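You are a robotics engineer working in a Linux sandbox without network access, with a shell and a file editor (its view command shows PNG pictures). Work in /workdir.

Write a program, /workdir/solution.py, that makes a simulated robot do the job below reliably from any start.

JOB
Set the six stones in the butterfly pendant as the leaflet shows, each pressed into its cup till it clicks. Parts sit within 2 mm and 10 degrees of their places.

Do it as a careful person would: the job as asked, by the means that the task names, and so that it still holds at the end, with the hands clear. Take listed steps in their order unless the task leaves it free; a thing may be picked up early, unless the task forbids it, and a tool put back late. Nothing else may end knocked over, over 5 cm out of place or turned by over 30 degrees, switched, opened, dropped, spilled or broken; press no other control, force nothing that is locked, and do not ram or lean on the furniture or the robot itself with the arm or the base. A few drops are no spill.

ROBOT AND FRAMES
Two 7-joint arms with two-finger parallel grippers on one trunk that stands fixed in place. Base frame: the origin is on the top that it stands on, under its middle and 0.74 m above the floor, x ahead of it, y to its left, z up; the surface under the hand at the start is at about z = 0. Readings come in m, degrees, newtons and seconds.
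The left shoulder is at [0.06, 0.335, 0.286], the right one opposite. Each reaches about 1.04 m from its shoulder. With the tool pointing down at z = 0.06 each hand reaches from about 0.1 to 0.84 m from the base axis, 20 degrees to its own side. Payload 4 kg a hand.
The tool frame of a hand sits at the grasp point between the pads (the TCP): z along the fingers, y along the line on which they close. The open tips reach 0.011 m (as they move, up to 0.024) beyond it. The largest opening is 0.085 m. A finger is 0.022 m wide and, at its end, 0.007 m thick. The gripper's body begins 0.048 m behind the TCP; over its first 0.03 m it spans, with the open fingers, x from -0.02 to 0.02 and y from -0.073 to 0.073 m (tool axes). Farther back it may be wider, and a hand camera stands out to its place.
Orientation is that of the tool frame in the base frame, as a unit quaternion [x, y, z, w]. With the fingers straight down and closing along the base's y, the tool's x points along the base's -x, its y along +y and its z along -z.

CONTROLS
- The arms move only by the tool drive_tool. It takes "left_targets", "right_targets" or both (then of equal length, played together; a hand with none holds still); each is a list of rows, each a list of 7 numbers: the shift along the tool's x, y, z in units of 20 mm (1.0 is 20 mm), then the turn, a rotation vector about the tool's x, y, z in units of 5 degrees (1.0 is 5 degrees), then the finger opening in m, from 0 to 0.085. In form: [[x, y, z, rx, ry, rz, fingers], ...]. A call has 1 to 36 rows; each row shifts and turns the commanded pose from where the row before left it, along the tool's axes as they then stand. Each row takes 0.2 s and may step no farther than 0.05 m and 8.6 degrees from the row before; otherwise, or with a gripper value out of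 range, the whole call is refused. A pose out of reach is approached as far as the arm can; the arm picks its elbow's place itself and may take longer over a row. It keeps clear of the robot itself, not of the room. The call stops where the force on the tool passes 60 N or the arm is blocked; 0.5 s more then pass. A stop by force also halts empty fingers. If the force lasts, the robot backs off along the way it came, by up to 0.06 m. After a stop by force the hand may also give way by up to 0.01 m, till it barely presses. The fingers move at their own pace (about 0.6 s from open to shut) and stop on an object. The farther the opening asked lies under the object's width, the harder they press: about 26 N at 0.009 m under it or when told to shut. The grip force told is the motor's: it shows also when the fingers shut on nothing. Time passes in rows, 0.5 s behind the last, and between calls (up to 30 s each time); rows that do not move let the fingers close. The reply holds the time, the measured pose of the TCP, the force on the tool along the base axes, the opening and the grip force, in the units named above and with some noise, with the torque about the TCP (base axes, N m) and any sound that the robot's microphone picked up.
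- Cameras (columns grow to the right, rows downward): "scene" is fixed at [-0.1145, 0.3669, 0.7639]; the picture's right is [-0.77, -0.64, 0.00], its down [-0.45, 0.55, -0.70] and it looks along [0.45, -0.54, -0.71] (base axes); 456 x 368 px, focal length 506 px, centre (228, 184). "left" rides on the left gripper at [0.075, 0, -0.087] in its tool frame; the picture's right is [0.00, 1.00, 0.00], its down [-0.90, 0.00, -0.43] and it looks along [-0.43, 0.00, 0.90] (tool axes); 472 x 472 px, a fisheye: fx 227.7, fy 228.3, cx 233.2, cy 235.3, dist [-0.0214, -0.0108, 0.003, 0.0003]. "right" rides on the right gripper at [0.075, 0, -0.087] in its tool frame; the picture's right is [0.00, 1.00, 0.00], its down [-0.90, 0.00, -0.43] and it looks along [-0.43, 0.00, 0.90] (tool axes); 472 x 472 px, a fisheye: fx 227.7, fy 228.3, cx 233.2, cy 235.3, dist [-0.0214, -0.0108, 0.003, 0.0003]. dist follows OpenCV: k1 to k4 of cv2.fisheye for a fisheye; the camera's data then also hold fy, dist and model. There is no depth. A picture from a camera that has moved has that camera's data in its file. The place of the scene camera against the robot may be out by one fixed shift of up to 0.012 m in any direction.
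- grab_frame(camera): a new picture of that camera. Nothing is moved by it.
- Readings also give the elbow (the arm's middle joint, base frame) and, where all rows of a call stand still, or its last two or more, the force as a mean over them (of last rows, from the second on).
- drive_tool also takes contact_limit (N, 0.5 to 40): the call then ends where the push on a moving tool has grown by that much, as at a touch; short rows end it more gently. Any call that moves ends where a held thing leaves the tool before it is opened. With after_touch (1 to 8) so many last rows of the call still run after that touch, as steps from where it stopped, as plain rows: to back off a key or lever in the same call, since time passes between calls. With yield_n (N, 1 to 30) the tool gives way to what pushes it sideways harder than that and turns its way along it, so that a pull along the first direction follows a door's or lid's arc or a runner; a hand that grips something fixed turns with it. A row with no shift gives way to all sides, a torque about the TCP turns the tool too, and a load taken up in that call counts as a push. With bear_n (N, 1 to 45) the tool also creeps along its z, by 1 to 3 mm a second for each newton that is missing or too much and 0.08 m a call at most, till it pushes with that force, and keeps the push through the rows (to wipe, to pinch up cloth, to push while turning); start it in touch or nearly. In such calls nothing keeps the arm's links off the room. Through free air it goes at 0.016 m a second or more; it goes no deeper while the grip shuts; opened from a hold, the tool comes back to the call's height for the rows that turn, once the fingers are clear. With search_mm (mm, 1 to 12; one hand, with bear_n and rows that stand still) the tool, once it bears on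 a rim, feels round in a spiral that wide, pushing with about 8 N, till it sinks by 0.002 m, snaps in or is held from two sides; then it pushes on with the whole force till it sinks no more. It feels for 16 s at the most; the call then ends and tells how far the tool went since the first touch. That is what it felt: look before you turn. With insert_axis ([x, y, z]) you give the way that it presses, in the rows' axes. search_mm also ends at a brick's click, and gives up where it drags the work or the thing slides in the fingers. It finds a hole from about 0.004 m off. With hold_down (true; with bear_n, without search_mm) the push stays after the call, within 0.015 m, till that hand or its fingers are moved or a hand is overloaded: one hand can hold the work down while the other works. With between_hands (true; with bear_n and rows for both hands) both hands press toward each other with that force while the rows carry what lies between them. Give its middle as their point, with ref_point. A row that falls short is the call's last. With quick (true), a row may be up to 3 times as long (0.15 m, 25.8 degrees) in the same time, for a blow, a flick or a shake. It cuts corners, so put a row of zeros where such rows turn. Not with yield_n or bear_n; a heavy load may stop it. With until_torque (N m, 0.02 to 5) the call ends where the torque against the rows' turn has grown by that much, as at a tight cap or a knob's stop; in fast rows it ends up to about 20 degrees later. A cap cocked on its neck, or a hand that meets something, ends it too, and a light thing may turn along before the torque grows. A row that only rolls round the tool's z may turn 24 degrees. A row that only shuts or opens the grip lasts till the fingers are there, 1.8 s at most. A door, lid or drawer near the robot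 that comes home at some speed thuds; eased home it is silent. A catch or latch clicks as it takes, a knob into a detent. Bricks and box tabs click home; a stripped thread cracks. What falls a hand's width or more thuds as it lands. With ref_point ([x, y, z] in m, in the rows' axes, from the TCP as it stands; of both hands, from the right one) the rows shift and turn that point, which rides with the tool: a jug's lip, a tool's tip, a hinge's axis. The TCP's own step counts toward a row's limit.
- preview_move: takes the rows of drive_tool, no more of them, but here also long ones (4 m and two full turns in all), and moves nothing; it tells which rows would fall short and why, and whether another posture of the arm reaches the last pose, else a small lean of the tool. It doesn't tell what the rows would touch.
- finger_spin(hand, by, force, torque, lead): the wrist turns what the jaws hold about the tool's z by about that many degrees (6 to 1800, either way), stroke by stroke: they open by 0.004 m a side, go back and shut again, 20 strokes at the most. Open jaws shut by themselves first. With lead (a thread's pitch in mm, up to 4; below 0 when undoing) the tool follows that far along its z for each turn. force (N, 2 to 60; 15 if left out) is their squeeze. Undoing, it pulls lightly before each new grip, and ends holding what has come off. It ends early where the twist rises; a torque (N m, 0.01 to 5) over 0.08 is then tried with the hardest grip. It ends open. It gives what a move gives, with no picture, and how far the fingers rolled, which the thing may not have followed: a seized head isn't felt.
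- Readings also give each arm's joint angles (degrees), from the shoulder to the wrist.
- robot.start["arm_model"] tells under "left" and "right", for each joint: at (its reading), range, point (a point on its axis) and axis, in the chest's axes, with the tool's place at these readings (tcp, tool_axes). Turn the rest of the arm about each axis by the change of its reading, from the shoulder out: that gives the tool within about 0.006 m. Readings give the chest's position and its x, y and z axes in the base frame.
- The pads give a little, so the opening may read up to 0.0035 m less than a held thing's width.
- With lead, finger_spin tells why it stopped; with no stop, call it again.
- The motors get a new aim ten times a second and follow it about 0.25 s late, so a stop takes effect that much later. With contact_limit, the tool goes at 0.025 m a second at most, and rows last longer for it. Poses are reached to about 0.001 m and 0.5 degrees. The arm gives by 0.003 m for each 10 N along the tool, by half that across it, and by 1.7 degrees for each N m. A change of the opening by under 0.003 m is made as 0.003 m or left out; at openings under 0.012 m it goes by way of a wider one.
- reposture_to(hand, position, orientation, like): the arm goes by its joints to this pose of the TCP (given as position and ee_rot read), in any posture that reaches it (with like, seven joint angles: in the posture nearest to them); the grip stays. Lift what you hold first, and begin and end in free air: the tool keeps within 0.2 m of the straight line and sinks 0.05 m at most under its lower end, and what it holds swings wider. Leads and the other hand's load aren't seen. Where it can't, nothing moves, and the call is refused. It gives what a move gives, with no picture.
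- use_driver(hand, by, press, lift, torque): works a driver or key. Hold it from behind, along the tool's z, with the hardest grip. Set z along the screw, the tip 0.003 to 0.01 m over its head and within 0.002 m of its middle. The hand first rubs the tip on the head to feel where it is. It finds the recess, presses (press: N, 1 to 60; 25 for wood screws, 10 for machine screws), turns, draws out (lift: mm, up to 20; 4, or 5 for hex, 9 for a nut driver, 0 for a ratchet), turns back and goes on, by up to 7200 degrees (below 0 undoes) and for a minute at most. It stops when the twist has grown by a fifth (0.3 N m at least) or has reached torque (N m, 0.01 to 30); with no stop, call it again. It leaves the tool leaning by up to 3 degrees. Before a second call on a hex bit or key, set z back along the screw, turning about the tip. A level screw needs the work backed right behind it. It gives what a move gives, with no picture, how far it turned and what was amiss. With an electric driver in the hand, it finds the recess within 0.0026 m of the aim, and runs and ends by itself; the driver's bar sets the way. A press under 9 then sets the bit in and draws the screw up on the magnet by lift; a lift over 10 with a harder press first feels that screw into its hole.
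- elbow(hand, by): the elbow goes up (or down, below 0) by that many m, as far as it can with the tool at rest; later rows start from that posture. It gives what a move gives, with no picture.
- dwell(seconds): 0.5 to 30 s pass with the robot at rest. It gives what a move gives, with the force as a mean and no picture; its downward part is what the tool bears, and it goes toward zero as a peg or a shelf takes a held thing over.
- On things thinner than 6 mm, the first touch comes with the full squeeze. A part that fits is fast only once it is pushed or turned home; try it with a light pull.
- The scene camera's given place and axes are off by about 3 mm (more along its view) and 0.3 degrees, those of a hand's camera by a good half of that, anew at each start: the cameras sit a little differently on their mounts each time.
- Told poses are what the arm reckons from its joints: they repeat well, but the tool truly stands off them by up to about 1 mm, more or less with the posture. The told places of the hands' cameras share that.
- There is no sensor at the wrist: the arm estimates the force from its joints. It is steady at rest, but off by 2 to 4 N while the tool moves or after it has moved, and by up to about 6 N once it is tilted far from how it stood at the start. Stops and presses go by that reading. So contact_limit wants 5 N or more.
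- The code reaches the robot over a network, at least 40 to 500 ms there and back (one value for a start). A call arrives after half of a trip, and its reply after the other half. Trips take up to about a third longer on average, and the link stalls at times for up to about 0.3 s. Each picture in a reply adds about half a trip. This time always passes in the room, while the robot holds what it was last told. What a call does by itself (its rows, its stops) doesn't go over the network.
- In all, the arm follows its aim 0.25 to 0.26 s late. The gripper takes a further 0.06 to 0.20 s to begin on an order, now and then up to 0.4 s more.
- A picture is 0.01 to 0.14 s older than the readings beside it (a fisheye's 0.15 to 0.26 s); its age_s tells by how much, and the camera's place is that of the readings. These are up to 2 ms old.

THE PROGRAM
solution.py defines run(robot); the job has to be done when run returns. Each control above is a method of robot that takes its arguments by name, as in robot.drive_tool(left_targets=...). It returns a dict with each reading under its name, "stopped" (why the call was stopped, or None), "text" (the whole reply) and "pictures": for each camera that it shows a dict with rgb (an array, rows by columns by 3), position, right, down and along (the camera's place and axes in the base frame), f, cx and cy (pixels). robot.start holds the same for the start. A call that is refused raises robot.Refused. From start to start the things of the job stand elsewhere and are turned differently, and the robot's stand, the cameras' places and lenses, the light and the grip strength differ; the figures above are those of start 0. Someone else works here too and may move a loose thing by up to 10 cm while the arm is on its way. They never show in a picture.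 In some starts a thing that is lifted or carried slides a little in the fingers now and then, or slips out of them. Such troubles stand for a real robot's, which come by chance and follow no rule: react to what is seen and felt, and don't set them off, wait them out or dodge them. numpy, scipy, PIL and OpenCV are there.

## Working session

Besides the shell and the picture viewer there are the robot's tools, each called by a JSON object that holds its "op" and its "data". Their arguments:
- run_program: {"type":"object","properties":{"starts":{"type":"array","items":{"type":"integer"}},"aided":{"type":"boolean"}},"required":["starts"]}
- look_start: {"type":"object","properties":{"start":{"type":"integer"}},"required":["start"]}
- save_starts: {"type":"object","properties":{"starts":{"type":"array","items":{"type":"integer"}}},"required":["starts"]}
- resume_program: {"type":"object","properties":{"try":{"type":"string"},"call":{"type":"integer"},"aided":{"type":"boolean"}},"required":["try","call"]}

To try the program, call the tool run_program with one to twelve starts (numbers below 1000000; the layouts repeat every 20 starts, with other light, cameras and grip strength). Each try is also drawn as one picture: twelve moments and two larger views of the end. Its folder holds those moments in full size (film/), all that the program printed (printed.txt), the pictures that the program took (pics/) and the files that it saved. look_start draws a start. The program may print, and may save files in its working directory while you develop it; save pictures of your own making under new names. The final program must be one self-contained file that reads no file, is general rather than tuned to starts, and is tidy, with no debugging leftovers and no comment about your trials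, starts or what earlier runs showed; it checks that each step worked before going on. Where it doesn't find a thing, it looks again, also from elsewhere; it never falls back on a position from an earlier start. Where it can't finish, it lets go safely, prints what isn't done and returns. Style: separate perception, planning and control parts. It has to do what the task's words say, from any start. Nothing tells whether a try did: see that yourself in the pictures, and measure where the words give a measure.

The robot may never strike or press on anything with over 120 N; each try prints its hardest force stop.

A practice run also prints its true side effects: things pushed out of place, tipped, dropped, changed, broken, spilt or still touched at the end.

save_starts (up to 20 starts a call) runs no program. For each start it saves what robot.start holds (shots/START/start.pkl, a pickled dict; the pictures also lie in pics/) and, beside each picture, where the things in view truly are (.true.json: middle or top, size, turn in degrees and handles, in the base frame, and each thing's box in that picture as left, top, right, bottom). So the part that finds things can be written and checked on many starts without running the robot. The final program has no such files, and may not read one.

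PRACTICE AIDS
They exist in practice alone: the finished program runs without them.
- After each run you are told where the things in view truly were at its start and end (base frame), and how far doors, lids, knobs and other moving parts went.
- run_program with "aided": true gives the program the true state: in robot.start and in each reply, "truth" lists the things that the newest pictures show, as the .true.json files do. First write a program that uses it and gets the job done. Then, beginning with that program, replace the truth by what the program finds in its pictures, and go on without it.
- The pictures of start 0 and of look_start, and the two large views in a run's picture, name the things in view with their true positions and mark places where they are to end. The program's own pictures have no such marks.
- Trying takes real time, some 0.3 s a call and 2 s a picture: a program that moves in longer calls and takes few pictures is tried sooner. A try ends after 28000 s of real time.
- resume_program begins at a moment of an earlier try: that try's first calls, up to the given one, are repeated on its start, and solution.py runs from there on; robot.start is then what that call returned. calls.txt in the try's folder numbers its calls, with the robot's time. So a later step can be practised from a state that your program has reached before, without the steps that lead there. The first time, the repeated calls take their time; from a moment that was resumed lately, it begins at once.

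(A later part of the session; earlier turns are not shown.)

```bash
cd /workdir; cat src/c_plan0.py src/c_plan1.py
```

```text
# ======================================================================================
# Planning
# ======================================================================================

HOVER = 0.04                         # the last stretch down to a stone or a cup is straight and by feel
MOST_ROLL = 172                      # of the last joint, either way


def shoulder(hand):
    return np.array([0.06, 0.33 * SIDE[hand], 0.286])


def wrist_of(pose):
    return pose[..., :3] - WRIST_TO_TCP * pose_axes(pose)[..., 2]


def elbow_of(bench, hand, wrist):
    """Where the elbow is kept: as high as it can be, but swung inward and down where it nears the rack."""
    span = wrist - shoulder(hand)
    length = np.clip(np.linalg.norm(span, axis=-1, keepdims=True), 0.15, UPPER_ARM + FOREARM - 1e-4)
    along = unit(span)
    foot = (UPPER_ARM ** 2 - FOREARM ** 2 + length ** 2) / (2 * length)
    middle = shoulder(hand) + along * foot
    upward = unit(UP - along * along[..., 2:]) * np.sqrt(np.maximum(UPPER_ARM ** 2 - foot ** 2, 0))
    swing = np.radians(60) * np.clip((0.12 - bench.rack_distance(middle + upward)[..., None]) / 0.07, 0, 1)
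    return middle + upward * np.cos(swing) + SIDE[hand] * np.cross(along, upward) * np.sin(swing)


def angle_about(axis, start, end):
    return np.degrees(np.arctan2((np.cross(start, end) * axis).sum(-1), (start * end).sum(-1)))


def arm_joints(bench, hand, pose):
    """The joint angles for a pose. The last one follows the yaw, also beyond its two stops, which
    meet at 180 either way, where the camera faces the shoulder."""
    tool, wrist = pose_axes(pose), wrist_of(pose)
    elbow = elbow_of(bench, hand, wrist)
    links = [UP, unit(elbow - shoulder(hand)), unit(wrist - elbow), tool[..., 2]]
    upper, middle, lower = (unit(np.cross(inner, outer)) for inner, outer in zip(links, links[1:]))
    hinges = [np.array([0, 1, 0]), upper * np.sign((upper * middle).sum(-1, keepdims=True)), middle, lower,
              -tool[..., 1]]
    joints = np.zeros((*pose.shape[:-1], 7))
    joints[..., 0::2] = -SIDE[hand] * np.stack(list(map(angle_about, links, hinges, hinges[1:])), -1) * [1, -1, -1, -1]
    joints[..., 1::2] = np.stack(list(map(angle_about, hinges[1:], links, links[1:])), -1)
    roll = 180 - SIDE[hand] * (pose[..., 3] - heading(wrist - shoulder(hand)))
    joints[..., 6] = roll + wrapped(joints[..., 6] - roll)
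    return joints


def leeway(bench, hand, pose):
    """How far the arm keeps from each of its limits: 0 at the limit, 1 or more where it is at ease."""
    wrist, joints = wrist_of(pose), arm_joints(bench, hand, pose)
    span = np.linalg.norm(wrist - shoulder(hand), axis=-1)
    forearm = np.linspace(elbow_of(bench, hand, wrist), wrist, 6)
    return np.stack([(span - 0.256) / 0.034, (0.705 - span) / 0.01, (130 - np.abs(joints[..., 4])) / 60,
                     (109 - joints[..., 5]) / 14, (np.linalg.norm(forearm[..., :2], axis=-1).min(0) - 0.09) / 0.04,
                     (np.minimum(bench.rack_distance(forearm), bench.wall_distance(forearm)).min(0) - 0.08) / 0.01], -1)


def passing(bench, hand, poses):
    """The joints and tool axes on a way through poses: the tool is rolled back where it would pass its stop."""
    joints = arm_joints(bench, hand, poses)
    back = np.clip(joints[:, 6], -MOST_ROLL, MOST_ROLL) - joints[:, 6]
    joints[:, 6] += back
    return joints, pose_axes(poses) @ about_z(SIDE[hand] * back)


def clearance(bench, pose, opening, but=None, axes=None):
    """Least gap between the hand and the things; its bulky parts count as 3 mm larger."""
    centres, radii = hand_spheres(opening)
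    points = pose[..., None, :3] + centres @ np.swapaxes(pose_axes(pose) if axes is None else axes, -1, -2)
    return (bench.distance(points, but) - np.where(radii > 0, radii + 0.003, 0)).min(-1)


def effort(bench, arm, poses):
    """The cost of taking these poses: their strain, the turn and pitch to them, and their likeness to failed ones."""
    roll = wrapped(arm_joints(bench, arm.name, poses)[:, 6])
    room = np.column_stack([leeway(bench, arm.name, poses), (MOST_ROLL - 2 - np.abs(roll)) / 20])
    cost = np.where(room > 0, 1.5 * np.clip(1 - room, 0, None), np.inf).sum(-1)
    cost += np.abs(wrapped(poses[:, 3] - arm.aim[3])) / 200
    pitched = np.isfinite(cost) & (poses[:, 4] != 0)
    on_way = np.linspace(poses[pitched] * [1, 1, 1, 1, 0], poses[pitched], 3, endpoint=False)
    cost[pitched] += 2 * (leeway(bench, arm.name, on_way) < 0).any(-1).sum(0)
    for failed in arm.shunned:
        change = poses - failed
        apart = np.linalg.norm(change[..., :3], axis=-1) / 0.06 + np.hypot(wrapped(change[..., 3]), change[..., 4]) / 40
        cost += 6 * np.clip(1 - apart, 0, None)
    return cost


def stances(*choices):
    """Ways to look at a point: the tool's yaw and pitch; how far ahead of, beside and under the camera it lies."""
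    return np.array(list(product(*choices)), float)


SURVEY_STANCES = stances(range(-20, 21, 10), [0], [0.045], [0], [0.3])
SEARCH_STANCES = stances(range(0, 360, 20), (0, 20), (0.0, 0.05, 0.1), [0], (0.17, 0.2))
PENDANT_STANCES = stances(range(0, 360, 15), [0], [0.03], [0], [0.14])
CLOSE_STANCES = stances(range(0, 360, 15), (-25, 0, 20), (0.0, 0.03, 0.06), (-0.06, 0, 0.06), (0.09, 0.125, 0.16))


def plan_view(bench, arm, point, choices, eyes):
    """A pose that shows a point from close by and from another side than these eyes did, or None."""
    yaw, pitch, ahead, aside, height = choices.T
    forward = np.stack([np.cos(np.radians(yaw)), np.sin(np.radians(yaw)), 0 * yaw], -1)
    eye = point - forward * ahead[:, None] - np.cross(UP, forward) * aside[:, None] + UP * height[:, None]
    axes = tool_axes(yaw, pitch)
    poses = np.column_stack([eye - axes @ CAMERA_MOUNT, yaw, pitch])
    sight = np.einsum("nij,ni->nj", axes, unit(point - eye))
    forward_angle = np.degrees(np.arctan2(-sight[:, 0], sight[:, 2]))
    in_view = (sight @ [-0.43, 0, 0.9] > 0.66) & (forward_angle < np.where(aside == 0, 42, 22))
    cost = effort(bench, arm, poses) + np.linalg.norm(point - eye, axis=1) / 0.05
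    if eyes:
        likeness = (unit(eye - point) @ unit(np.array(eyes) - point).T).max(1)
        cost -= np.minimum(np.degrees(np.arccos(np.clip(likeness, -1, 1))), 50) / 12
    keep = in_view & np.isfinite(cost)
    poses, cost = poses[keep], cost[keep]
    keep = (clearance(bench, poses, WIDE_OPEN) > 0.012) & (clearance(bench, poses, 0.02) > 0.009)
    return poses[keep][cost[keep].argmin()] if keep.any() else None


def path_through(corners, step=0.03):
    """Evenly spaced poses from the first corner (left out) to the last; a degree counts as 4 mm."""
    legs = []
    for start, goal in zip(corners, corners[1:]):
        change = goal - start
        length = max(np.linalg.norm(change[:3]), 0.004 * np.hypot(change[3], change[4]))
        legs += list(np.linspace(start, goal, int(np.ceil(length / step - 1e-6)) + 1)[1:])
    return np.array(legs or corners[-1:])


def waypoints(bench, hand, corners):
    """Poses on the lines between corners, so near each other that moves by the joints keep to those lines."""
    poses = []
    for start, goal in zip(corners, corners[1:]):
        if np.abs(goal - start).max() > 1e-6:
            way = path_through([start, goal], 0.004)
            turned = np.abs(np.diff(arm_joints(bench, hand, np.array([start, *way]))[:, :6], axis=0)).max(1).cumsum()
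            marks = np.linspace(0, turned[-1], 2 + int(turned[-1] // 13))[1:-1]
            poses += [*way[np.unique(np.searchsorted(turned[:-2], marks))], goal]
    return np.array(poses or corners[-1:])


def plan_route(bench, arm, goal, opening):
    """The waypoints of a low way that stays in reach and leaves room for a stone under the fingers, or None.

    The tool turns about the vertical at one place only, and upright."""
    def room(poses):
        return clearance(bench, shifted(poses, -UP * 0.018), opening, axes=passing(bench, arm.name, poses)[1]).min()

    start, roll = arm.aim, arm_joints(bench, arm.name, goal)[6]
    goal = goal + [0, 0, 0, SIDE[arm.name] * (roll - wrapped(roll)), 0]
    least_leeway = np.minimum(leeway(bench, arm.name, start) - 0.05, -0.2)
    lifts = (0.0, 0.015, 0.03, 0.05, 0.08, 0.12, 0.17)
    hubs = [(bench.block.origin[0] + x, y * SIDE[arm.name], 0) for x, y in product((0.02, 0.07), (0.07, -0.05, 0.2))]
    for lift, (x, y, z) in chain(product(lifts, (start[:3], goal[:3], hubs[0])), product(lifts, hubs[1:])):
        level = min(start[2], goal[2]) + lift
        first, last = (shifted(pose, UP * max(level - pose[2], 0)) for pose in (start, goal))
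        least_room = min(0.006, room(np.array([first, last])) - 0.0005)
        corners = [start, first, *(np.array([x, y, max(z, level), yaw, 0]) for yaw in (start[3], goal[3])), last, goal]
        if (least_room > 0.0005 and (leeway(bench, arm.name, path_through(corners, 0.01)) > least_leeway).all()
                and room(path_through(corners[1:-1], 0.01)) >= least_room):
            return waypoints(bench, arm.name, corners)
    return None


SETTING_DEPTH = 0.0013               # of the finger tips under a stone's middle: they stay just over the cup's rim


@dataclass
class Grasp:
    """A tool pose that takes a stone, and the stone as the hand then holds it (in the tool frame)."""
    pose: np.ndarray
    held: Stone
    width: float
    skew: float                      # of the closing line from the nearest way that holds the stone still
    cost: float
    put_pitch: float = None          # at which to put it on the felt; None: it goes straight into a cup


def crowding(bench, poses, width, spare, but=None):
    """The cost of a tight place for fingers that go between this width and a spare opening."""
    def tight(gap):
        return np.where(gap > 0.001, (np.clip(0.004 - gap, 0, None) / 0.0015) ** 2, np.inf)

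    gap = np.minimum(clearance(bench, poses, width, but), clearance(bench, poses, width + spare, but))
    on_way = [clearance(bench, shifted(poses, UP * lift), width + spare, but) for lift in (0.003, HOVER)]
    return tight(gap) + tight(np.minimum(*on_way))


def pad_contacts(stone, way):
    """Where a pad touches a stone from a direction given in the stone's axes, from its middle."""
    rim = unit(way[:2] * stone.radii) * stone.radii * (abs(way[2]) < 0.95)
    heights = np.linspace(WALL_HEIGHT * (way[2] > 0.2), WALL_HEIGHT * (way[2] > -0.2), 5) - STONE_HEIGHT / 2
    return np.column_stack([np.tile(rim, (5, 1)), heights]) @ stone.axes.T


def list_grasps(bench, arm, stone, pitches, depths, most_skew):
    """The grasps that hold a stone well enough and clear all else."""
    pitch, along, depth = np.array(list(product(pitches, np.linspace(-0.0075, 0.0075, 7), depths))).T
    lined_up = heading(stone.axes.T[np.abs(stone.axes[2]) < 0.99])[:, None] + np.arange(0, 360, 90)
    grasps = []
    for yaw in np.unique(np.append(np.arange(0, 360, 10), lined_up).round(1) % 360):
        way = tool_axes(yaw, 0)[:, 1] @ stone.axes
        aligned = np.abs(way) if stone.oval else [np.hypot(*way[:2]), abs(way[2])]
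        skew = np.degrees(np.arccos(min(max(aligned), 1)))
        if skew > most_skew:
            continue
        width = float(stone_extent(stone.kind, way) + stone_extent(stone.kind, -way))
        axes = tool_axes(yaw, pitch)
        middle = np.column_stack([along, 0 * along, tip_reach(width) - depth])
        poses = np.column_stack([stone.centre - np.einsum("nij,nj->ni", axes, middle), 0 * pitch + yaw, pitch])
        contacts = np.array([pad_contacts(stone, side * way) @ axes + middle[:, None] for side in (-1, 1)])
        hold = np.minimum(PAD_HALF_WIDTH - np.abs(contacts[..., 0]), tip_reach(width) - contacts[..., 2]).max(2).min(0)
        cost = (effort(bench, arm, poses) + (np.clip(0.005 - hold, 0, None) / 0.0014) ** 2 + np.abs(along) / 0.006
                + np.abs(pitch) / 50 + min(skew / 4, 5) + 3 * (stone.oval and abs(way[0]) > 0.9))
        keep = (hold > 0.0024) & np.isfinite(cost)
        poses, cost = poses[keep], cost[keep] + crowding(bench, poses[keep], width, GRIP_SPARE, stone)
        grasps += [Grasp(pose, stone.seen_from(pose[:3], pose_axes(pose)), width, skew, value)
                   for pose, value in zip(poses, cost) if np.isfinite(value)]
    return sorted(grasps, key=attrgetter("cost"))


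def poses_placing(held, centres, yaws, pitch):
    """The tool poses that bring a held stone's middle to these places."""
    return np.column_stack([centres - tool_axes(yaws, pitch) @ held.centre, yaws, np.full(len(yaws), pitch)])


def poses_setting(bench, held, cup):
    """The tool poses in which a held stone rests in a cup, ready to be pressed."""
    lined_up = bench.pendant.yaw - heading(tool_axes(0, 0) @ held.axes[:, 0])
    yaws = lined_up + np.array([0, 180]) if held.oval else np.arange(0, 360, 5)
    return poses_placing(held, bench.stone_in_cup(cup).centre + UP * CLICK_TRAVEL, yaws, 0)


def rate_settings(bench, arm, grasp):
    """The tool poses in which a held stone rests in a cup that is due, and their costs."""
    poses = np.concatenate([poses_setting(bench, grasp.held, cup) for cup in bench.due_cups()])
    return poses, effort(bench, arm, poses) + crowding(bench, poses, grasp.width, RELEASE_SPARE)


def plan_setting(bench, arm, grasp):
    poses, cost = rate_settings(bench, arm, grasp)
    return poses[cost.argmin()] if np.isfinite(cost.min()) else None


def fall_height(grasps, pitches):
    """How far the finger tips keep the held stone off a level surface, for each grasp and pitch."""
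    up = tool_axes(0, pitches)[:, 2]
    middles, axes = np.array([grasp.held.centre for grasp in grasps]), np.array([grasp.held.axes for grasp in grasps])
    lowest_tip = tip_reach(np.array([[grasp.width] for grasp in grasps])) * up[:, 2] - PAD_HALF_WIDTH * np.abs(up[:, 0])
    return np.clip(middles @ up.T - lowest_tip + 0.0015 - stone_extent(grasps[0].held.kind, -up @ axes), 0, None)


def plan_staging(bench, arm, grasp, pitch):
    """The tool pose that puts a held stone on a free part of the felt at this pitch, or None."""
    held, up = grasp.held, tool_axes(0, pitch)[2]
    height = stone_extent(held.kind, -up @ held.axes) + fall_height([grasp], np.array([pitch]))[0, 0]
    x, y, yaw = np.array(list(product((-0.055, 0, 0.055), (-0.17, -0.135, -0.1, 0.1, 0.135, 0.17),
                                      range(0, 360, 15)))).T
    centres = bench.board.to_base(np.column_stack([x, y, 0 * x + BOARD_TOP + height]))
    poses = poses_placing(held, centres, yaw, pitch)
    room = np.min([np.ones(len(poses))] + [stone.distance(centres) for stone in bench.loose], axis=0)
    cost = (effort(bench, arm, poses) + np.linalg.norm(poses[:, :2] - arm.aim[:2], axis=1) / 0.2
            + np.clip(0.06 - room, 0, None) / 0.01 + np.abs(x) / 0.1)
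    keep = (room > 0.03) & np.isfinite(cost)
    poses, cost = poses[keep], cost[keep]
    keep = clearance(bench, shifted(poses, UP * 0.004), grasp.width + GRIP_SPARE) > 0.005
    return poses[keep][cost[keep].argmin()] if keep.any() else None


def plan_righting(bench, arm, stone, grasps):
    """The best of these grasps for moving a stone to the open felt, with the pitch that leaves it there
    on its foot; failing that on its side if it was upside down, or else as it was."""
    pitches = np.arange(-40, 73, 4)
    up = tool_axes(0, pitches)[:, 2] @ np.array([grasp.held.axes for grasp in grasps])
    tilt = np.degrees(np.arccos(np.clip(up[..., 2], -1, 1)))
    foot = 1 / np.maximum(np.linalg.norm(unit(up[..., :2]) / stone.radii, axis=-1), 1 / stone.radii[0])
    safe_tilt = np.degrees(np.arctan2(foot, STONE_HEIGHT / 2)) - 18
    pick_pitch, skew, cost = np.array([[grasp.pose[4], grasp.skew, grasp.cost] for grasp in grasps]).T[..., None]
    outcome = np.where(np.abs(pitches - pick_pitch) < 1, 25, np.inf)
    outcome = np.where((skew < 12) & (np.abs(tilt - 90) < 8) & (stone.tilt > 110), 8 + np.abs(tilt - 90) / 2, outcome)
    outcome = np.where((skew < 12) & (tilt < safe_tilt), 3 * (tilt / safe_tilt) ** 2, outcome)
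    cost = cost + outcome + (fall_height(grasps, pitches) / 0.002) ** 2 + (pitches / 55) ** 2
    bench = bench.without(stone)
    while np.isfinite(cost.min()):
        row, column = np.unravel_index(cost.argmin(), cost.shape)
        if plan_staging(bench, arm, grasps[row], pitches[column]) is not None:
            return replace(grasps[row], cost=cost[row, column], put_pitch=pitches[column])
        cost[:, column] = np.inf
    return None


def plan_pick(bench, arm, stone):
    """The best grasp for bringing a stone a step nearer to its cup, or None."""
    on_felt = abs(stone.base - BOARD_TOP) < 0.001
    if stone.tilt < 3 and (on_felt or stone.base < 0.001 and stone.kind != "pearl"):
        best_at_offset = {}
        for grasp in list_grasps(bench, arm, stone, [0], [SETTING_DEPTH], 0.5):
            if grasp.width < 2 * stone.radii[1] + 0.001 and grasp.cost < 9:
                best_at_offset.setdefault(round(grasp.held.centre[0], 4), grasp)
        options = [replace(grasp, cost=grasp.cost + rate_settings(bench.without(stone), arm, grasp)[1].min())
                   for grasp in best_at_offset.values()]
        if options:
            best = min(options, key=attrgetter("cost"))
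            return best if np.isfinite(best.cost) else None
    for most_skew in (12, 90):
        grasps = list_grasps(bench, arm, stone, np.arange(-40, 41, 8), np.arange(-0.002, 0.0101, 0.0015), most_skew)
        best = plan_righting(bench, arm, stone, grasps) if grasps else None
        if best:
            return replace(best, cost=best.cost + 8)
    return None


def plan_nudge(bench, arm, stone):
    """The first and last pose of a level stroke of the closed finger tips that pushes a stone the freest way, or None."""
    top = stone.centre[2] + stone_extent(stone.kind, stone.axes[2])
    yaw, turn, depth = np.array(list(product(range(0, 360, 15), (90, -90), (0.0025, 0.004, 0.006, 0.008)))).T
    ways = about_z(yaw + turn)[:, :, 0]
    starts = stone.centre * [1, 1, 0] - ways * (stone_extent(stone.kind, -ways @ stone.axes)[:, None] + 0.011)
    starts[:, 2] = top - depth + tip_reach(0)
    strokes = np.array([np.column_stack([starts + ways * length, yaw, 0 * yaw]) for length in (0, 0.015, 0.03)])
    ahead = stone.centre + ways * np.linspace(0.006, 0.036, 6)[:, None, None]
    cost = (sum(effort(bench, arm, poses) + crowding(bench, poses, 0, 0, stone) for poses in strokes) / 3 - depth / 0.004
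            + np.clip(0.012 - bench.distance(ahead, stone), 0, None).mean(0) / 0.0005)
    return strokes[::2, cost.argmin()] if np.isfinite(cost.min()) else None
```

```bash
cd /workdir; cat src/d_ctrl.py src/e_job.py
```

```text
# ======================================================================================
# Control
# ======================================================================================

TOUCH, HELD_PRESS, TIP_PRESS = 8, 18, 55     # newtons
RIM_STEP = 0.0014                            # a held stone that stops higher than this may stand on the rim


class Setback(Exception):
    """A step did not go as planned; the job looks again and goes on."""


class Hand(Arm):
    """One arm with its gripper and camera. It keeps track of the pose that it was told to take."""

    def __init__(self, robot, name):
        super().__init__(name, np.zeros(5))
        self.robot, self.reading = robot, robot.start
        self.opening = self.width
        self.clicked, self.mount, self.grasp = False, None, None
        self.aim[3] = heading(self.position - shoulder(name)) + SIDE[name] * (180 - self.read("joint angles")[6])
        self.resume_from_here()

    def read(self, what):
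        return self.reading[f"{self.name}_{what}"]

    @property
    def position(self):
        return np.array(self.read("position"))

    @property
    def axes(self):
        return Rotation.from_quat(self.read("ee_rot")).as_matrix()

    @property
    def width(self):
        return min(self.read("width"), WIDE_OPEN)

    @property
    def loaded(self):
        return self.grasp is not None and self.width > 0.005

    def resume_from_here(self):
        axes = self.aim_axes = self.axes
        yaw = self.aim[3] + wrapped(heading(axes[:, 1]) - 90 - self.aim[3])
        self.aim = np.array([*self.position, yaw, np.degrees(np.arctan2(axes[2, 0], -axes[2, 2]))])

    def call(self, control, **arguments):
        try:
            reply = getattr(self.robot, control)(**arguments)
        except self.robot.Refused as refusal:
            raise Setback(f"{control} was refused: {refusal}") from refusal
        heard = [line for line in reply["text"].splitlines() if line.startswith("heard")]
        self.clicked |= any("snap" in line or "click" in line for line in heard)
        if f"{self.name}_position" in reply:
            self.reading = reply
        return reply

    def drive(self, goal, **options):
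        """Go a short way in a straight line; returns why the move was stopped, or None."""
        rows = []
        position, axes = self.aim[:3], self.aim_axes
        goal = np.array([*goal[:3], self.aim[3] + wrapped(goal[3] - self.aim[3]), goal[4]])
        for pose in path_through([self.aim, goal]):
            turn = Rotation.from_matrix(axes.T @ pose_axes(pose)).as_rotvec(degrees=True)
            rows.append([float(v) for v in (*(axes.T @ (pose[:3] - position) / 0.02), *(turn / 5), self.opening)])
            position, axes = pose[:3], pose_axes(pose)
        stopped = self.call("drive_tool", **{f"{self.name}_targets": rows}, **options)["stopped"]
        self.aim, self.aim_axes = goal, axes
        if stopped:
            self.resume_from_here()
        return stopped

    def check_arrival(self, stopped):
        miss = np.linalg.norm(self.position - self.aim[:3])
        twist = np.degrees(Rotation.from_matrix(self.axes.T @ self.aim_axes).magnitude())
        if self.grasp and not self.loaded:
            kind, self.grasp = self.grasp.held.kind, None
            self.resume_from_here()
            raise Setback(f"the {kind} stone is no longer in the fingers")
        if stopped or miss > 0.006 or twist > 3:
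            self.resume_from_here()
            raise Setback(f"the {self.name} hand didn't arrive ({stopped or 'it fell short'})")

    def draw_back(self, bench):
        """From wherever the hand is at first, bring it out from under the rack and raise its elbow."""
        x, y, z = self.aim[:3]
        self.check_arrival(self.drive([min(x, bench.parking(self.name)[0]), y, min(z, 0.25), self.aim[3], 0]))
        sag = elbow_of(bench, self.name, wrist_of(self.aim))[2] - self.read("elbow")[2]
        if sag > 0.01:
            self.call("elbow", hand=self.name, by=float(min(sag + 0.02, 0.3)))

    def travel(self, bench, goal, above=0.0):
        """Go to a pose, or to this far above it, clear of all things; False if there is no way.

        It goes by the joints, since the elbow would swing far out under drive_tool."""
        route = plan_route(bench, self, shifted(goal, UP * above), self.width)
        self.shunned.append(goal)
        if route is None:
            return False
        for pose, joints, axes in zip(route, *passing(bench, self.name, route)):
            reply = self.call("reposture_to", hand=self.name, position=pose[:3].tolist(), like=joints.tolist(),
                              orientation=Rotation.from_matrix(axes).as_quat().tolist())
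            self.aim, self.aim_axes = pose, axes
            self.check_arrival(reply["stopped"])
        self.shunned.pop()
        return True

    def rise(self, height=HOVER):
        self.check_arrival(self.drive(shifted(self.aim, UP * height)))

    def lower(self, pose):
        """Go straight to a pose by feel; returns how far above it the tool stays."""
        self.drive(pose, contact_limit=TOUCH)
        return self.position[2] - pose[2]

    def set_opening(self, opening):
        self.opening, self.grasp = float(np.clip(opening, 0, WIDE_OPEN)), None
        self.drive(self.aim)

    def look(self):
        self.call("dwell", seconds=0.5)
        picture = self.call("grab_frame", camera=self.name)["pictures"][self.name]
        view = View(picture, self.position, self.axes, self.width)
        return view if self.mount is None else view.remount(self.mount)

    def pick(self, grasp, stone):
        """From above a stone: take it and lift it."""
        if self.lower(grasp.pose) > 0.0015:
            self.rise()
            self.shunned.append(grasp.pose)
            raise Setback(f"the fingers met something on their way down to the {stone.kind} stone")
        held = stone.seen_from(self.position, self.aim_axes)
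        held.centre[1] = 0
        self.set_opening(0)
        self.grasp, self.clicked = replace(grasp, held=held), False
        self.rise()

    def release(self, spare):
        self.set_opening(self.width + spare)
        self.rise()

    def enter(self, pose):
        """From above a cup: lower the held stone into it; returns how far above the pose it meets something."""
        goal = pose
        for _ in range(3):
            self.lower(shifted(goal, UP * 0.005))
            goal = shifted(goal, 0.7 * (pose[:3] - self.position) * [1, 1, 0])
            height = self.lower(shifted(goal, -UP * 0.002)) - 0.002
            if height < RIM_STEP or self.clicked or not self.loaded:
                break
        return height

    def press(self, force):
        """Push down in small steps till it clicks, the force is reached or the tool sinks; then ease off."""
        top = self.position[2]
        for _ in range(30):
            if self.clicked or self.read("force")[2] > force or top - self.position[2] > 0.002:
                break
            if self.drive(shifted(self.aim, -UP * 0.0015)):
                break
        self.drive(shifted(self.aim, UP * (self.position[2] - self.aim[2])))


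# ======================================================================================
# The job
# ======================================================================================

class Job:
    """Looks, takes the leaflet's next stone one step nearer to its cup, and looks again."""

    def __init__(self, robot):
        self.robot = robot
        self.hands = {name: Hand(robot, name) for name in SIDE}
        self.hand, self.bench = self.hands["right"], None
        self.surveyed, self.vacant, self.vain_presses = False, [], 0

    def run(self):
        tries = Counter()
        while not (self.bench and not self.bench.due_cups()):
            done = len(self.bench.filled) if self.bench else 0
            tries[done] += 1
            if tries[done] > 20:
                break
            try:
                self.advance()
            except Setback as setback:
                print(f"Looking again: {setback}.")
                self.surveyed = False
        self.finish()

    def advance(self):
        if self.bench is None:
            self.find_board()
        if self.bench.idle is None:
            self.park(self.hands[OTHER[self.hand.name]])
        if self.hand.loaded:
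            self.put_down(self.hand.grasp.put_pitch or 0)
        if not self.surveyed:
            self.survey()
        stone = self.choose_stone()
        if plan_view(self.bench, self.hand, stone.centre, CLOSE_STANCES, []) is None:
            return self.change_hands()
        stone, views = self.examine(stone)
        cup = self.bench.cup_holding(stone)
        if cup is not None and self.vain_presses < 2:
            return self.press_home(cup)
        grasp = self.approach(stone)
        if grasp is None:
            return None
        self.take(stone, grasp, views)
        if self.hand.grasp.put_pitch is None:
            return self.set_stone()
        return self.put_down(self.hand.grasp.put_pitch)

    def finish(self):
        """Let go of what is held, clear the hand away and tell what isn't done."""
        with suppress(Setback):
            if self.hand.loaded:
                self.hand.lower(shifted(self.hand.aim, -UP * self.hand.aim[2]))
                self.hand.release(RELEASE_SPARE)
            if self.bench:
                self.park(self.hand)
        missing = [kind for cup, (kind, _) in enumerate(CUPS) if not self.bench or cup not in self.bench.filled]
        print(f"Not set: {', '.join(missing)}." if missing else "All six stones are set.")

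    # ---- Getting about ----

    def reach(self, plan, above=0.0):
        """Travel to the pose that a plan gives; where the arm can't take it, plan anew."""
        for _ in range(8):
            pose = plan()
            if pose is None:
                break
            if self.hand.travel(self.bench, pose, above):
                return pose
        raise Setback(f"the {self.hand.name} hand found no way")

    def park(self, hand):
        self.bench.idle = None if self.bench.idle == hand.name else self.bench.idle
        if not hand.travel(self.bench, self.bench.parking(hand.name)):
            raise Setback(f"the {hand.name} hand found no way to its parking place")
        self.bench.idle = hand.name

    def change_hands(self):
        self.park(self.hand)
        self.hand, self.surveyed = self.hands[OTHER[self.hand.name]], False

    def other_hand_is_better(self, stone, grasp):
        if grasp and grasp.put_pitch is None and grasp.cost < 5:
            return False
        other = plan_pick(replace(self.bench, idle=self.hand.name), self.hands[OTHER[self.hand.name]], stone)
        return other is not None and (grasp is None or other.cost < grasp.cost - 3)

    # ---- Looking ----

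    def look_at(self, point, choices, count=1):
        views = []
        for _ in range(count):
            self.reach(lambda: plan_view(self.bench, self.hand, point, choices, [view.eye for view in views]))
            if self.hand.opening < WIDE_OPEN:
                self.hand.set_opening(WIDE_OPEN)
            views.append(self.hand.look())
        return views

    def find_board(self):
        """Find the board from where the hands are; if it doesn't show, shift them towards their shoulders."""
        views = [View(self.hand.call("grab_frame", camera="scene")["pictures"]["scene"])]
        middle = find_felt(views + [hand.look() for hand in self.hands.values()])
        if middle is None:
            for hand in self.hands.values():
                hand.drive(shifted(hand.aim, ([0.28, 0.25 * SIDE[hand.name], 0.28] - hand.aim[:3]) / 3))
            raise Setback("the board isn't in sight")
        bench = Bench(Place(middle, 0.0), Place(middle + [0.13, 0, 0], 0.0))
        for hand in self.hands.values():
            hand.draw_back(bench)
        self.bench = bench

    def survey(self):
        """Look over the whole board: where the block, the leaflet and the loose stones are."""
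        bench = self.bench
        views = [view for side in np.array([-1, 1]) * -SIDE[self.hand.name]
                 for view in self.look_at(bench.block.origin + [0, 0.13 * side, 0], SURVEY_STANCES)]
        middle = find_felt(views)
        block = find_block(views, bench.block.origin if middle is None else middle)
        leaflet = block and find_leaflet(views, block)
        if not leaflet:
            raise Setback("the board and the leaflet don't show clearly")
        bench.block, bench.leaflet = block, leaflet
        near_views = self.inspect_pendant(views)
        self.note_stones(views, bench.block.origin, 0.45)
        self.note_stones(views + near_views, bench.block.origin, 0.075)
        self.surveyed = True

    def inspect_pendant(self, far_views=()):
        """Measure the pendant's place. A hand's first look also measures how its camera sits."""
        bench, hand = self.bench, self.hand
        first = hand.mount is None
        views = self.look_at(bench.block.origin + UP * RIM_TOP, PENDANT_STANCES, 3 if first else 2)
        fit = fit_block([*views, *far_views], bench.block, np.append(CAMERA_MOUNT, np.zeros(3)) if first else None)
        if fit is None:
            raise Setback("the block isn't where it was")
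        bench.block, hand.mount = fit[0], fit[1] if first else hand.mount
        play, match = fit_pendant(views, bench.block, bench.filled)
        if match < 0.1:
            raise Setback("the pendant doesn't show on its block")
        bench.play = play
        return views

    def note_stones(self, views, middle, reach):
        """Replace what is known of the loose stones near a point by what these views show."""
        bench = self.bench
        found = spot_stones([view.blank_fixtures(bench) for view in views], bench, middle, reach)
        bench.loose = found + [stone for stone in bench.loose if np.linalg.norm(stone.centre - middle) > reach
                               and all(other.distance(stone.centre) > 0.002 for other in found)]
        return found

    def search(self, kind):
        """Look all round the board from closer by, till a stone of this kind shows."""
        for ahead, aside in ((0, 0), (0.1, 0.1), (0.08, 0.28), (-0.08, 0.28), (-0.12, 0.1),
                             (-0.12, -0.1), (-0.08, -0.28), (0.08, -0.28), (0.1, -0.1)):
            point = self.bench.block.origin + [ahead, aside, 0]
            with suppress(Setback):
                found = self.note_stones(self.look_at(point, SEARCH_STANCES, 2), point, 0.14)
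                if any(stone.kind == kind for stone in found):
                    return

    def choose_stone(self):
        """The loose stone for the step that is due, the handiest first."""
        kind = CUPS[self.bench.due_cups()[0]][0]

        def candidates():
            return [stone for stone in self.bench.loose if stone.kind == kind
                    and all(np.linalg.norm(stone.centre - place) > 0.01 for place in self.vacant)]

        if not candidates():
            self.vacant.clear()
            self.search(kind)
        if not candidates():
            raise Setback(f"no {kind} stone is in sight")
        return min(candidates(), key=lambda stone: np.linalg.norm(stone.centre - self.hand.position)
                   - self.bench.on_block(stone.centre))

    def examine(self, stone):
        """A stone as it shows from three sides, and those views."""
        views = self.look_at(stone.centre, CLOSE_STANCES, 3)
        found = [other for other in self.note_stones(views, stone.centre, 0.045) if other.kind == stone.kind]
        if not found:
            self.vacant.append(stone.centre)
            raise Setback(f"the {stone.kind} stone isn't where it was")
        return min(found, key=lambda other: np.linalg.norm(other.centre - stone.centre)), views

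    # ---- Handling ----

    def approach(self, stone):
        """Go above a stone, ready for the best grasp. Returns None where something else had to come
        first: a change of hands, or a nudge for a stone that the fingers can't get round."""
        hand = self.hand
        for _ in range(5):
            grasp = plan_pick(self.bench, hand, stone)
            if self.other_hand_is_better(stone, grasp):
                return self.change_hands()
            if grasp is None:
                return self.nudge(stone)
            hand.set_opening(grasp.width + GRIP_SPARE)
            if hand.travel(self.bench, grasp.pose, HOVER):
                return grasp
        raise Setback(f"the {hand.name} hand found no way to the {stone.kind} stone")

    def nudge(self, stone):
        """Push a stone to a freer place with the closed finger tips."""
        hand, self.surveyed = self.hand, False
        stroke = plan_nudge(self.bench, hand, stone)
        if stroke is None:
            self.change_hands()
            raise Setback(f"the {hand.name} hand can't get at the {stone.kind} stone")
        hand.set_opening(0)
        if hand.travel(self.bench, stroke[0], HOVER):
            if hand.lower(stroke[0]) < 0.0015:
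                hand.drive(stroke[1], contact_limit=TOUCH)
            hand.rise()
            hand.shunned.append(stroke[0])

    def take(self, stone, grasp, views):
        hand = self.hand
        last = hand.look().blank_fixtures(self.bench)
        _, seen = refine_stone([*views, last], self.bench, stone, [0.0003, 0.0003, 0, 0, 0, 0], 0.001, 3)
        hand.pick(replace(grasp, pose=shifted(grasp.pose, seen.centre - stone.centre)), seen)
        self.bench.loose, self.vain_presses = self.bench.without(stone).loose, 0
        if grasp.put_pitch is None and not -0.0015 < hand.width - grasp.width < 0.001:
            raise Setback(f"the {stone.kind} stone sits askew in the fingers")

    def put_down(self, pitch):
        """Put the held stone on a free part of the felt."""
        hand, held = self.hand, self.hand.grasp.held
        if plan_staging(self.bench, hand, hand.grasp, pitch) is None:
            pitch = hand.grasp.pose[4]
        pose = self.reach(lambda: plan_staging(self.bench, hand, hand.grasp, pitch), HOVER)
        if hand.lower(pose) > 0.008:
            hand.rise()
            hand.shunned.append(pose)
            raise Setback("something is in the way on the felt")
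        hand.release(GRIP_SPARE)
        self.bench.loose.append(held.carried_to(pose[:3], pose_axes(pose)))

    def set_stone(self):
        """Carry the held stone to its cup and press it in."""
        bench, hand = self.bench, self.hand
        pose = self.reach(lambda: plan_setting(bench, hand, hand.grasp), HOVER)
        fit = fit_block([hand.look()], bench.block)
        if fit is None:
            raise Setback("the block isn't where it was")
        bench.block = fit[0]
        cup = min(bench.due_cups(), key=lambda cup: np.linalg.norm(bench.stone_in_cup(cup).centre - pose[:3]))
        pose = min(poses_setting(bench, hand.grasp.held, cup), key=lambda other: abs(wrapped(other[3] - pose[3])))
        height = hand.enter(pose)
        if not hand.clicked and not (hand.loaded and -0.0016 < height < 0.005):
            hand.rise()
            raise Setback(f"the {CUPS[cup][0]} stone didn't go into its cup")
        if height < RIM_STEP:
            hand.press(HELD_PRESS)
        hand.release(RELEASE_SPARE)
        if not hand.clicked and height >= RIM_STEP:
            raise Setback(f"the {CUPS[cup][0]} stone has slid in the fingers or stands on its cup's rim")
        self.press_home(cup)

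    def press_home(self, cup):
        """Press a stone that stands in its cup with the closed finger tips, unless it has clicked already."""
        hand, stone = self.hand, self.bench.stone_in_cup(cup)
        if not hand.clicked:
            poses = np.array([[*stone.centre + UP * (STONE_HEIGHT / 2 + CLICK_TRAVEL + tip_reach(0)), yaw, 0]
                              for yaw in range(0, 360, 15)])
            pose = self.reach(lambda: poses[effort(self.bench, hand, poses).argmin()], HOVER)
            hand.set_opening(0)
            if abs(hand.lower(shifted(pose, -UP * 0.003)) - 0.003) < 0.002:
                hand.press(TIP_PRESS)
            hand.rise()
        if not hand.clicked:
            self.vain_presses += 1
            raise Setback(f"the {stone.kind} stone didn't click")
        self.confirm(cup)

    def confirm(self, cup):
        """Count a stone that has clicked as set, unless its cup then shows empty."""
        bench = self.bench
        bench.filled.append(cup)
        bench.loose = [stone for stone in bench.loose if bench.stone_in_cup(cup).distance(stone.centre) > 0]
        self.hand.clicked, self.vain_presses = False, 0
        if cup_is_empty([view.blank_fixtures(bench) for view in self.inspect_pendant()], bench, cup):
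            bench.filled.remove(cup)
            raise Setback(f"the {CUPS[cup][0]} stone didn't stay in its cup")


def run(robot):
    Job(robot).run()
```

```bash
cd /workdir; cat src/dev.py src/x4.py; cat lab.py t30.py t31.py; ls runs
```

```text
import pickle, time
VERBOSE = False
SAVE = True
TRUTH = {}
def r1(v, k=1000): return np.round(np.asarray(v, float) * k, 1).tolist()
LOG = open('log.txt', 'w')
def log(*a, show=False):
    print(*a, file=LOG, flush=True)
    if show or VERBOSE: print(*a)
def wrap(cls, name):
    def deco(f):
        old = getattr(cls, name)
        setattr(cls, name, lambda self, *a, **k: f(old, self, *a, **k))
    return deco
N = [0, 'x', 0.0]
@wrap(Hand, 'call')
def _(old, h, control, **k):
    r = old(h, control, **k)
    N[2] = r.get('t', N[2])
    ex = [l for l in r['text'].split('\n') if not l.startswith(('t:', 'left_', 'right_', 'chest')) and 'joints allow' not in l and l != 'taken']
    if control == 'grab_frame':
        N[0] += 1
        if SAVE and k['camera'] != 'scene':
            d = dict(r); d['last'] = {a: b for a, b in h.reading.items() if a != 'pictures'}; d['mount'] = h.mount
            b = JOB[0].bench
            if b: d['bench'] = dict(block=(b.block.origin, b.block.yaw), leaflet=(b.leaflet.origin, b.leaflet.yaw), play=(b.play.origin, b.play.yaw), filled=list(b.filled), idle=b.idle, loose=[(s.kind, s.centre, s.axes) for s in b.loose])
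            pickle.dump(d, open(f'snap_{N[0]:03d}_{N[1]}_{h.name}.pkl', 'wb'))
        TRUTH['last'] = r.get('truth') or []
        log(f'  snap {N[0]} {N[1]}')
    elif control == 'preview_move':
        if 'short' in r['text']: log('  preview:', r['text'][:300])
    elif control != 'dwell' or ex:
        log(f"  t{r['t']:.0f} {control[:5]} {h.name[0]} p{r1(h.position)} w{h.read('width')*1000:.1f} g{h.read('finger_force'):.0f} F{h.read('force')} j{np.round(h.read('joint angles')).astype(int).tolist()} e{np.round(h.read('elbow'),2).tolist()}", *ex)
        b = JOB[0].bench
        if b:
            e = np.array(h.read('elbow')); g = min(b.rack_distance(e), b.wall_distance(e)); dv = np.linalg.norm(e - elbow_of(b, h.name, wrist_of(np.array([*h.position, *(k['_p'][3:] if '_p' in k else h.aim[3:])]))))
            if g < GAP[0]: GAP[:] = g, r['t']
        if any('leant' in l or 'hit' in l or 'touch' in l and 'contact' not in l for l in ex): log('TOUCHED', r['t'], ex[0][:80], show=True)
    return r
JOB = []; GAP = [1, 0]
@wrap(Job, 'run')
def _(old, j):
    JOB.append(j); t0 = time.process_time(); old(j); log(f'end t={N[2]:.0f} cpu={time.process_time()-t0:.0f} elbow gap {GAP[0]:.3f}@{GAP[1]:.0f}', show=True)
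for _n in ('survey', 'inspect_pendant', 'search', 'examine', 'approach', 'take', 'put_down', 'set_stone', 'press_home', 'change_hands', 'nudge'):
    def _f(old, j, *a, _n=_n, **k):
        N[1] = _n.split('_')[0] + (a[0].kind if _n in ('examine', 'take') else '')
        log(f'== {_n} t={N[2]:.0f}', show=_n in ('search', 'nudge'))
        if _n == 'take':
            s, g = a[:2]
            log(f'take {s.kind} {j.hand.name[0]} at {r1(s.centre)} tilt {s.tilt:.0f} yaw/pitch {r1(g.pose[3:],1)} put {g.put_pitch} along {g.held.centre[0]*1e3:.1f} skew {g.skew:.0f} cost {g.cost:.1f}', show=g.put_pitch is not None)
        try: return old(j, *a, **k)
        except Setback as e: log('SETBACK', _n, e); raise
    wrap(Job, _n)(_f)
@wrap(Job, 'note_stones')
def _(old, j, views, middle, reach):
    spot_stones.log.clear(); R = old(j, views, middle, reach)
    log('spotted', [(s.kind, r1(s.centre), round(s.tilt)) for s in R], spot_stones.log)
    T = [t for t in TRUTH['last'] if 'stone' in t['name']]
    if T: log('truth', [(t['name'][:4], t['centre'], t['tilt']) for t in T])
    return R
_refine = refine_stone
def refine_stone(views, bench, stone, steps, spacing, halvings):
    v, s = _refine(views, bench, stone, steps, spacing, halvings)
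    if steps[0] == 0.0003 and halvings == 3 and N[1].startswith('take'):
        v1, s1 = _refine(views[-1:], bench, stone, steps, spacing, halvings)
        log('hover refit', stone.kind, 'all', round(v), r1((s.centre - stone.centre) @ views[-1].tool), 'single', round(v1), r1((s1.centre - stone.centre) @ views[-1].tool))
    return v, s
_fp = fit_pendant
def fit_pendant(*a):
    p, m = _fp(*a); log('pendant', r1(p.origin), round(p.yaw, 1), 'match', round(m, 2), 'block', r1(a[1].origin), round(a[1].yaw, 2)); return p, m
_fb = fit_block
def fit_block(views, block, mount=None):
    r = _fb(views, block, mount)
    log('block', len(views), r and (r1(r[0].origin - block.origin), round(r[0].yaw - block.yaw, 2)), getattr(fit_block, 'last', (0, 0, 0))[1:]); return r
RES = []
@wrap(Hand, 'enter')
def _(old, h, pose):
    marks = []; lower = h.lower
    def spy(p):
        r = lower(p); marks.append(r1((h.position - pose[:3]) @ pose_axes(pose) * [1, 1, -1])); return r
    h.lower = spy
    try: ok = old(h, pose)
    finally: del h.lower
    log('enter', h.grasp.held.kind, f'w{h.width*1e3:.1f}', marks[1::2], show=len(marks) > 2); RES.append(f'{h.grasp.held.kind[:3]}{marks[-1][2]}')
    return ok
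@wrap(Hand, 'press')
def _(old, h, force):
    F = [0]; play = h.drive
    def spy(*a, **k):
        r = play(*a, **k); F.append(h.read('force')[2]); return r
    h.drive = spy
    try: old(h, force)
    finally: del h.drive
    log('press', F, h.clicked); RES.append(f"{max(F):.0f}N{'' if h.clicked else '!'}")
@wrap(Job, 'finish')
def _(old, j):
    old(j); log(*RES, show=True)

DROPS = Counter(); RNG = []
@wrap(Hand, 'enter')
def _(old, h, pose):
    kind = h.grasp.held.kind; n = len(JOB[0].bench.filled)
    if not RNG: RNG.append(np.random.default_rng(int(abs(pose[0] * 1e7 + pose[1] * 1e8))))
    if DROPS[n] >= (2 if kind == 'pearl' else 1): return old(h, pose)
    DROPS[n] += 1
    off = RNG[0].normal(0, RNG[0].choice([0.002, 0.008, 0.016]), 2)
    h.drive(shifted(h.aim, [*off, 0])); h.set_opening(h.width + 0.012); N[1] = 'dropped'; h.look()
    b = JOB[0].bench
    T = [t for t in TRUTH['last'] if kind in t['name'] and all(np.linalg.norm(t['centre'] - s.centre) > 0.003 for s in b.stones())]
    log('DROP', kind, f't={N[2]:.0f}', [(np.round(b.block.to_local(t['centre']) * 1e3).astype(int).tolist(), t['tilt']) for t in T], show=True)
    raise Setback('test drop')
import glob,pickle,sys,os,time
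from mont import mont
for _f in('a_model','b_perc','b_perc2','b_perc3','c_plan0','c_plan1'):
    if os.path.exists(f'/workdir/src/{_f}.py'): exec(compile(open(f'/workdir/src/{_f}.py').read(),_f,'exec'))
np.set_printoptions(precision=4,suppress=True,linewidth=200)
def lv(f):
    d=pickle.load(open(f,'rb'));h,p=list(d['pictures'].items())[0];L=d['last']
    v=View(p,np.array(L[h+'_position']),Rotation.from_quat(L[h+'_ee_rot']).as_matrix(),min(L[h+'_width'],.085));v.truth=d.get('truth');v.name=f;v.hand=h;return v
def sv(n):
    s=pickle.load(open(f'shots/{n}/start.pkl','rb'))
    return [View(s['pictures']['scene'])]+[View(s['pictures'][h],np.array(s[h+'_position']),Rotation.from_quat(s[h+'_ee_rot']).as_matrix()) for h in('left','right')]
def show(v):
    o=np.zeros((*v.seen.shape,3))
    for k,c in dict(wood=(40,70,90),felt=(110,40,0),pale=(255,255,255),teal=(150,220,0),pink=(150,100,255),purple=(255,0,170)).items(): o+=np.clip(v.looks[k],0,1)[...,None]*c
    r=v.lens['rgb'][...,::-1].copy();cv2.drawContours(r,cv2.findContours(v.seen,cv2.RETR_LIST,cv2.CHAIN_APPROX_NONE)[0],-1,(0,255,0),1)
    return r,np.clip(o,0,255).astype(np.uint8)
def lb(f):
    d=pickle.load(open(f,'rb'));b=d['bench']
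    return Bench(Place(*b['block']),Place(*b['leaflet']),Place(*b['play']),[Stone(*s) for s in b['loose']],b['filled'],b['idle'])
def lvm(f):
    v=lv(f);m=pickle.load(open(f,'rb'))['mount']
    return v if m is None else v.remount(m)
def aim_of(v,j7=None):
    d=pickle.load(open(v.name,'rb'))['last'];a=v.tool
    y=heading(v.tcp-shoulder(v.hand))+SIDE[v.hand]*(180-d[v.hand+'_joint angles'][6])
    return np.array([*v.tcp,y+wrapped(heading(a[:,1])-90-y),np.degrees(np.arctan2(a[2,0],-a[2,2]))])
from lab import *
def groups(r,pat):
    G=[]
    for f in sorted(glob.glob(f'{r}/snap_*{pat}*'),key=lambda f:int(f.split('snap_')[1].split('_')[0])):
        n=int(f.split('snap_')[1].split('_')[0])
        if G and n==G[-1][-1][0]+1 and len(G[-1])<3: G[-1].append((n,f))
        else: G.append([(n,f)])
    return [[f for _,f in g] for g in G]
def loose_truth(f,kind):
    b=lb(f);T=[t for t in lv(f).truth if kind in t['name'] and all(np.linalg.norm(t['centre']-s.centre)>.0015 for s in b.seated())]
    return min(T,key=lambda t:np.linalg.norm(t['centre']-b.block.origin)) if T else None
if __name__=='__main__':
  ims=[]
  for r,k in (('runs/018_start1','pink'),('runs/018_start2','teal'),('runs/018_start9','teal'),('runs/018_start8','pearl')):
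    G=groups(r,'examine'+k)
    for g in G[-2:]:
        t=loose_truth(g[0],k);c=np.array(t['centre']);b=lb(g[0]);V=[lvm(f).blank_fixtures(b) for f in g]
        b.loose=[s for s in b.loose if np.linalg.norm(s.centre-c)>.02]
        spot_stones.log.clear();R=spot_stones(V,b,c,.045)
        print(r,t['centre'],t['tilt'],b.block.to_local(c),[(s.kind,np.round((s.centre-c)*1e3,1).tolist(),round(s.tilt)) for s in R],[(l[0],l[2],l[4]) for l in spot_stones.log])
        for v in V:
            x,y=v.project(c);x0,y0=int(x)-55,int(y)-55
            ims.append(cv2.resize(v.lens['rgb'][max(y0,0):y0+110,max(x0,0):x0+110,::-1],(240,240),interpolation=cv2.INTER_CUBIC))
  mont(ims,6,'v/a.png')
from t30 import *
# loose stones on or by the block: close views and survey views
seen=set()
for r in sorted(glob.glob(sys.argv[1])):
  for pat in ('examine','inspect'):
    for g in groups(r,pat):
        b=lb(g[0])
        if len(g)<2 or not b.due_cups(): continue
        k=CUPS[b.due_cups()[0]][0];t=loose_truth(g[0],k)
        if t is None or not b.on_block(np.array(t['centre']),.006): continue
        c=np.array(t['centre'])-UP*.0005
        if pat=='examine' and (np.linalg.norm(lv(g[0]).eye-c)>.135 or k not in g[0]): continue
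        key=(r,pat,k,lv(g[0]).hand,t['tilt']//5,*np.round(c*300))
        if key in seen: continue
        seen.add(key)
        V=[lvm(f).blank_fixtures(b) for f in g];b.loose=[s for s in b.loose if np.linalg.norm(s.centre-c)>.02 and s.kind!='pearl']
        spot_stones.log.clear();R=spot_stones(V,b,*((c,.045) if pat=='examine' else (b.block.origin,.075)))
        print(r[9:],pat[:3],k,np.round(b.block.to_local(c)*1e3).astype(int),t['tilt'],[(s.kind[:3],np.round((s.centre-c)*1e3,1).tolist(),round(s.tilt)) for s in R if s.centre[2]>.025 or s.kind==k and np.linalg.norm(s.centre-c)<.03],[(l[0][:3],l[2],l[4]) for l in spot_stones.log if np.linalg.norm(l[1][:2]-c[:2])<.02])
002_start4
003_start4
004_start3
005_start3
006_start3
007_start6
008_start13
008_start14
008_start15
008_start17
008_start18
008_start4
009_start3
010_start7
011_start3
011_start4
012_start13
012_start17
012_start18
012_start6
013_start13
014_start13
014_start18
015_start0
015_start1
015_start2
015_start4
015_start5
015_start7
016_start10
016_start11
016_start12
016_start14
016_start15
016_start16
016_start19
016_start8
016_start9
017_start1
017_start12
017_start19
017_start9
018_start1
018_start2
018_start8
018_start9
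```

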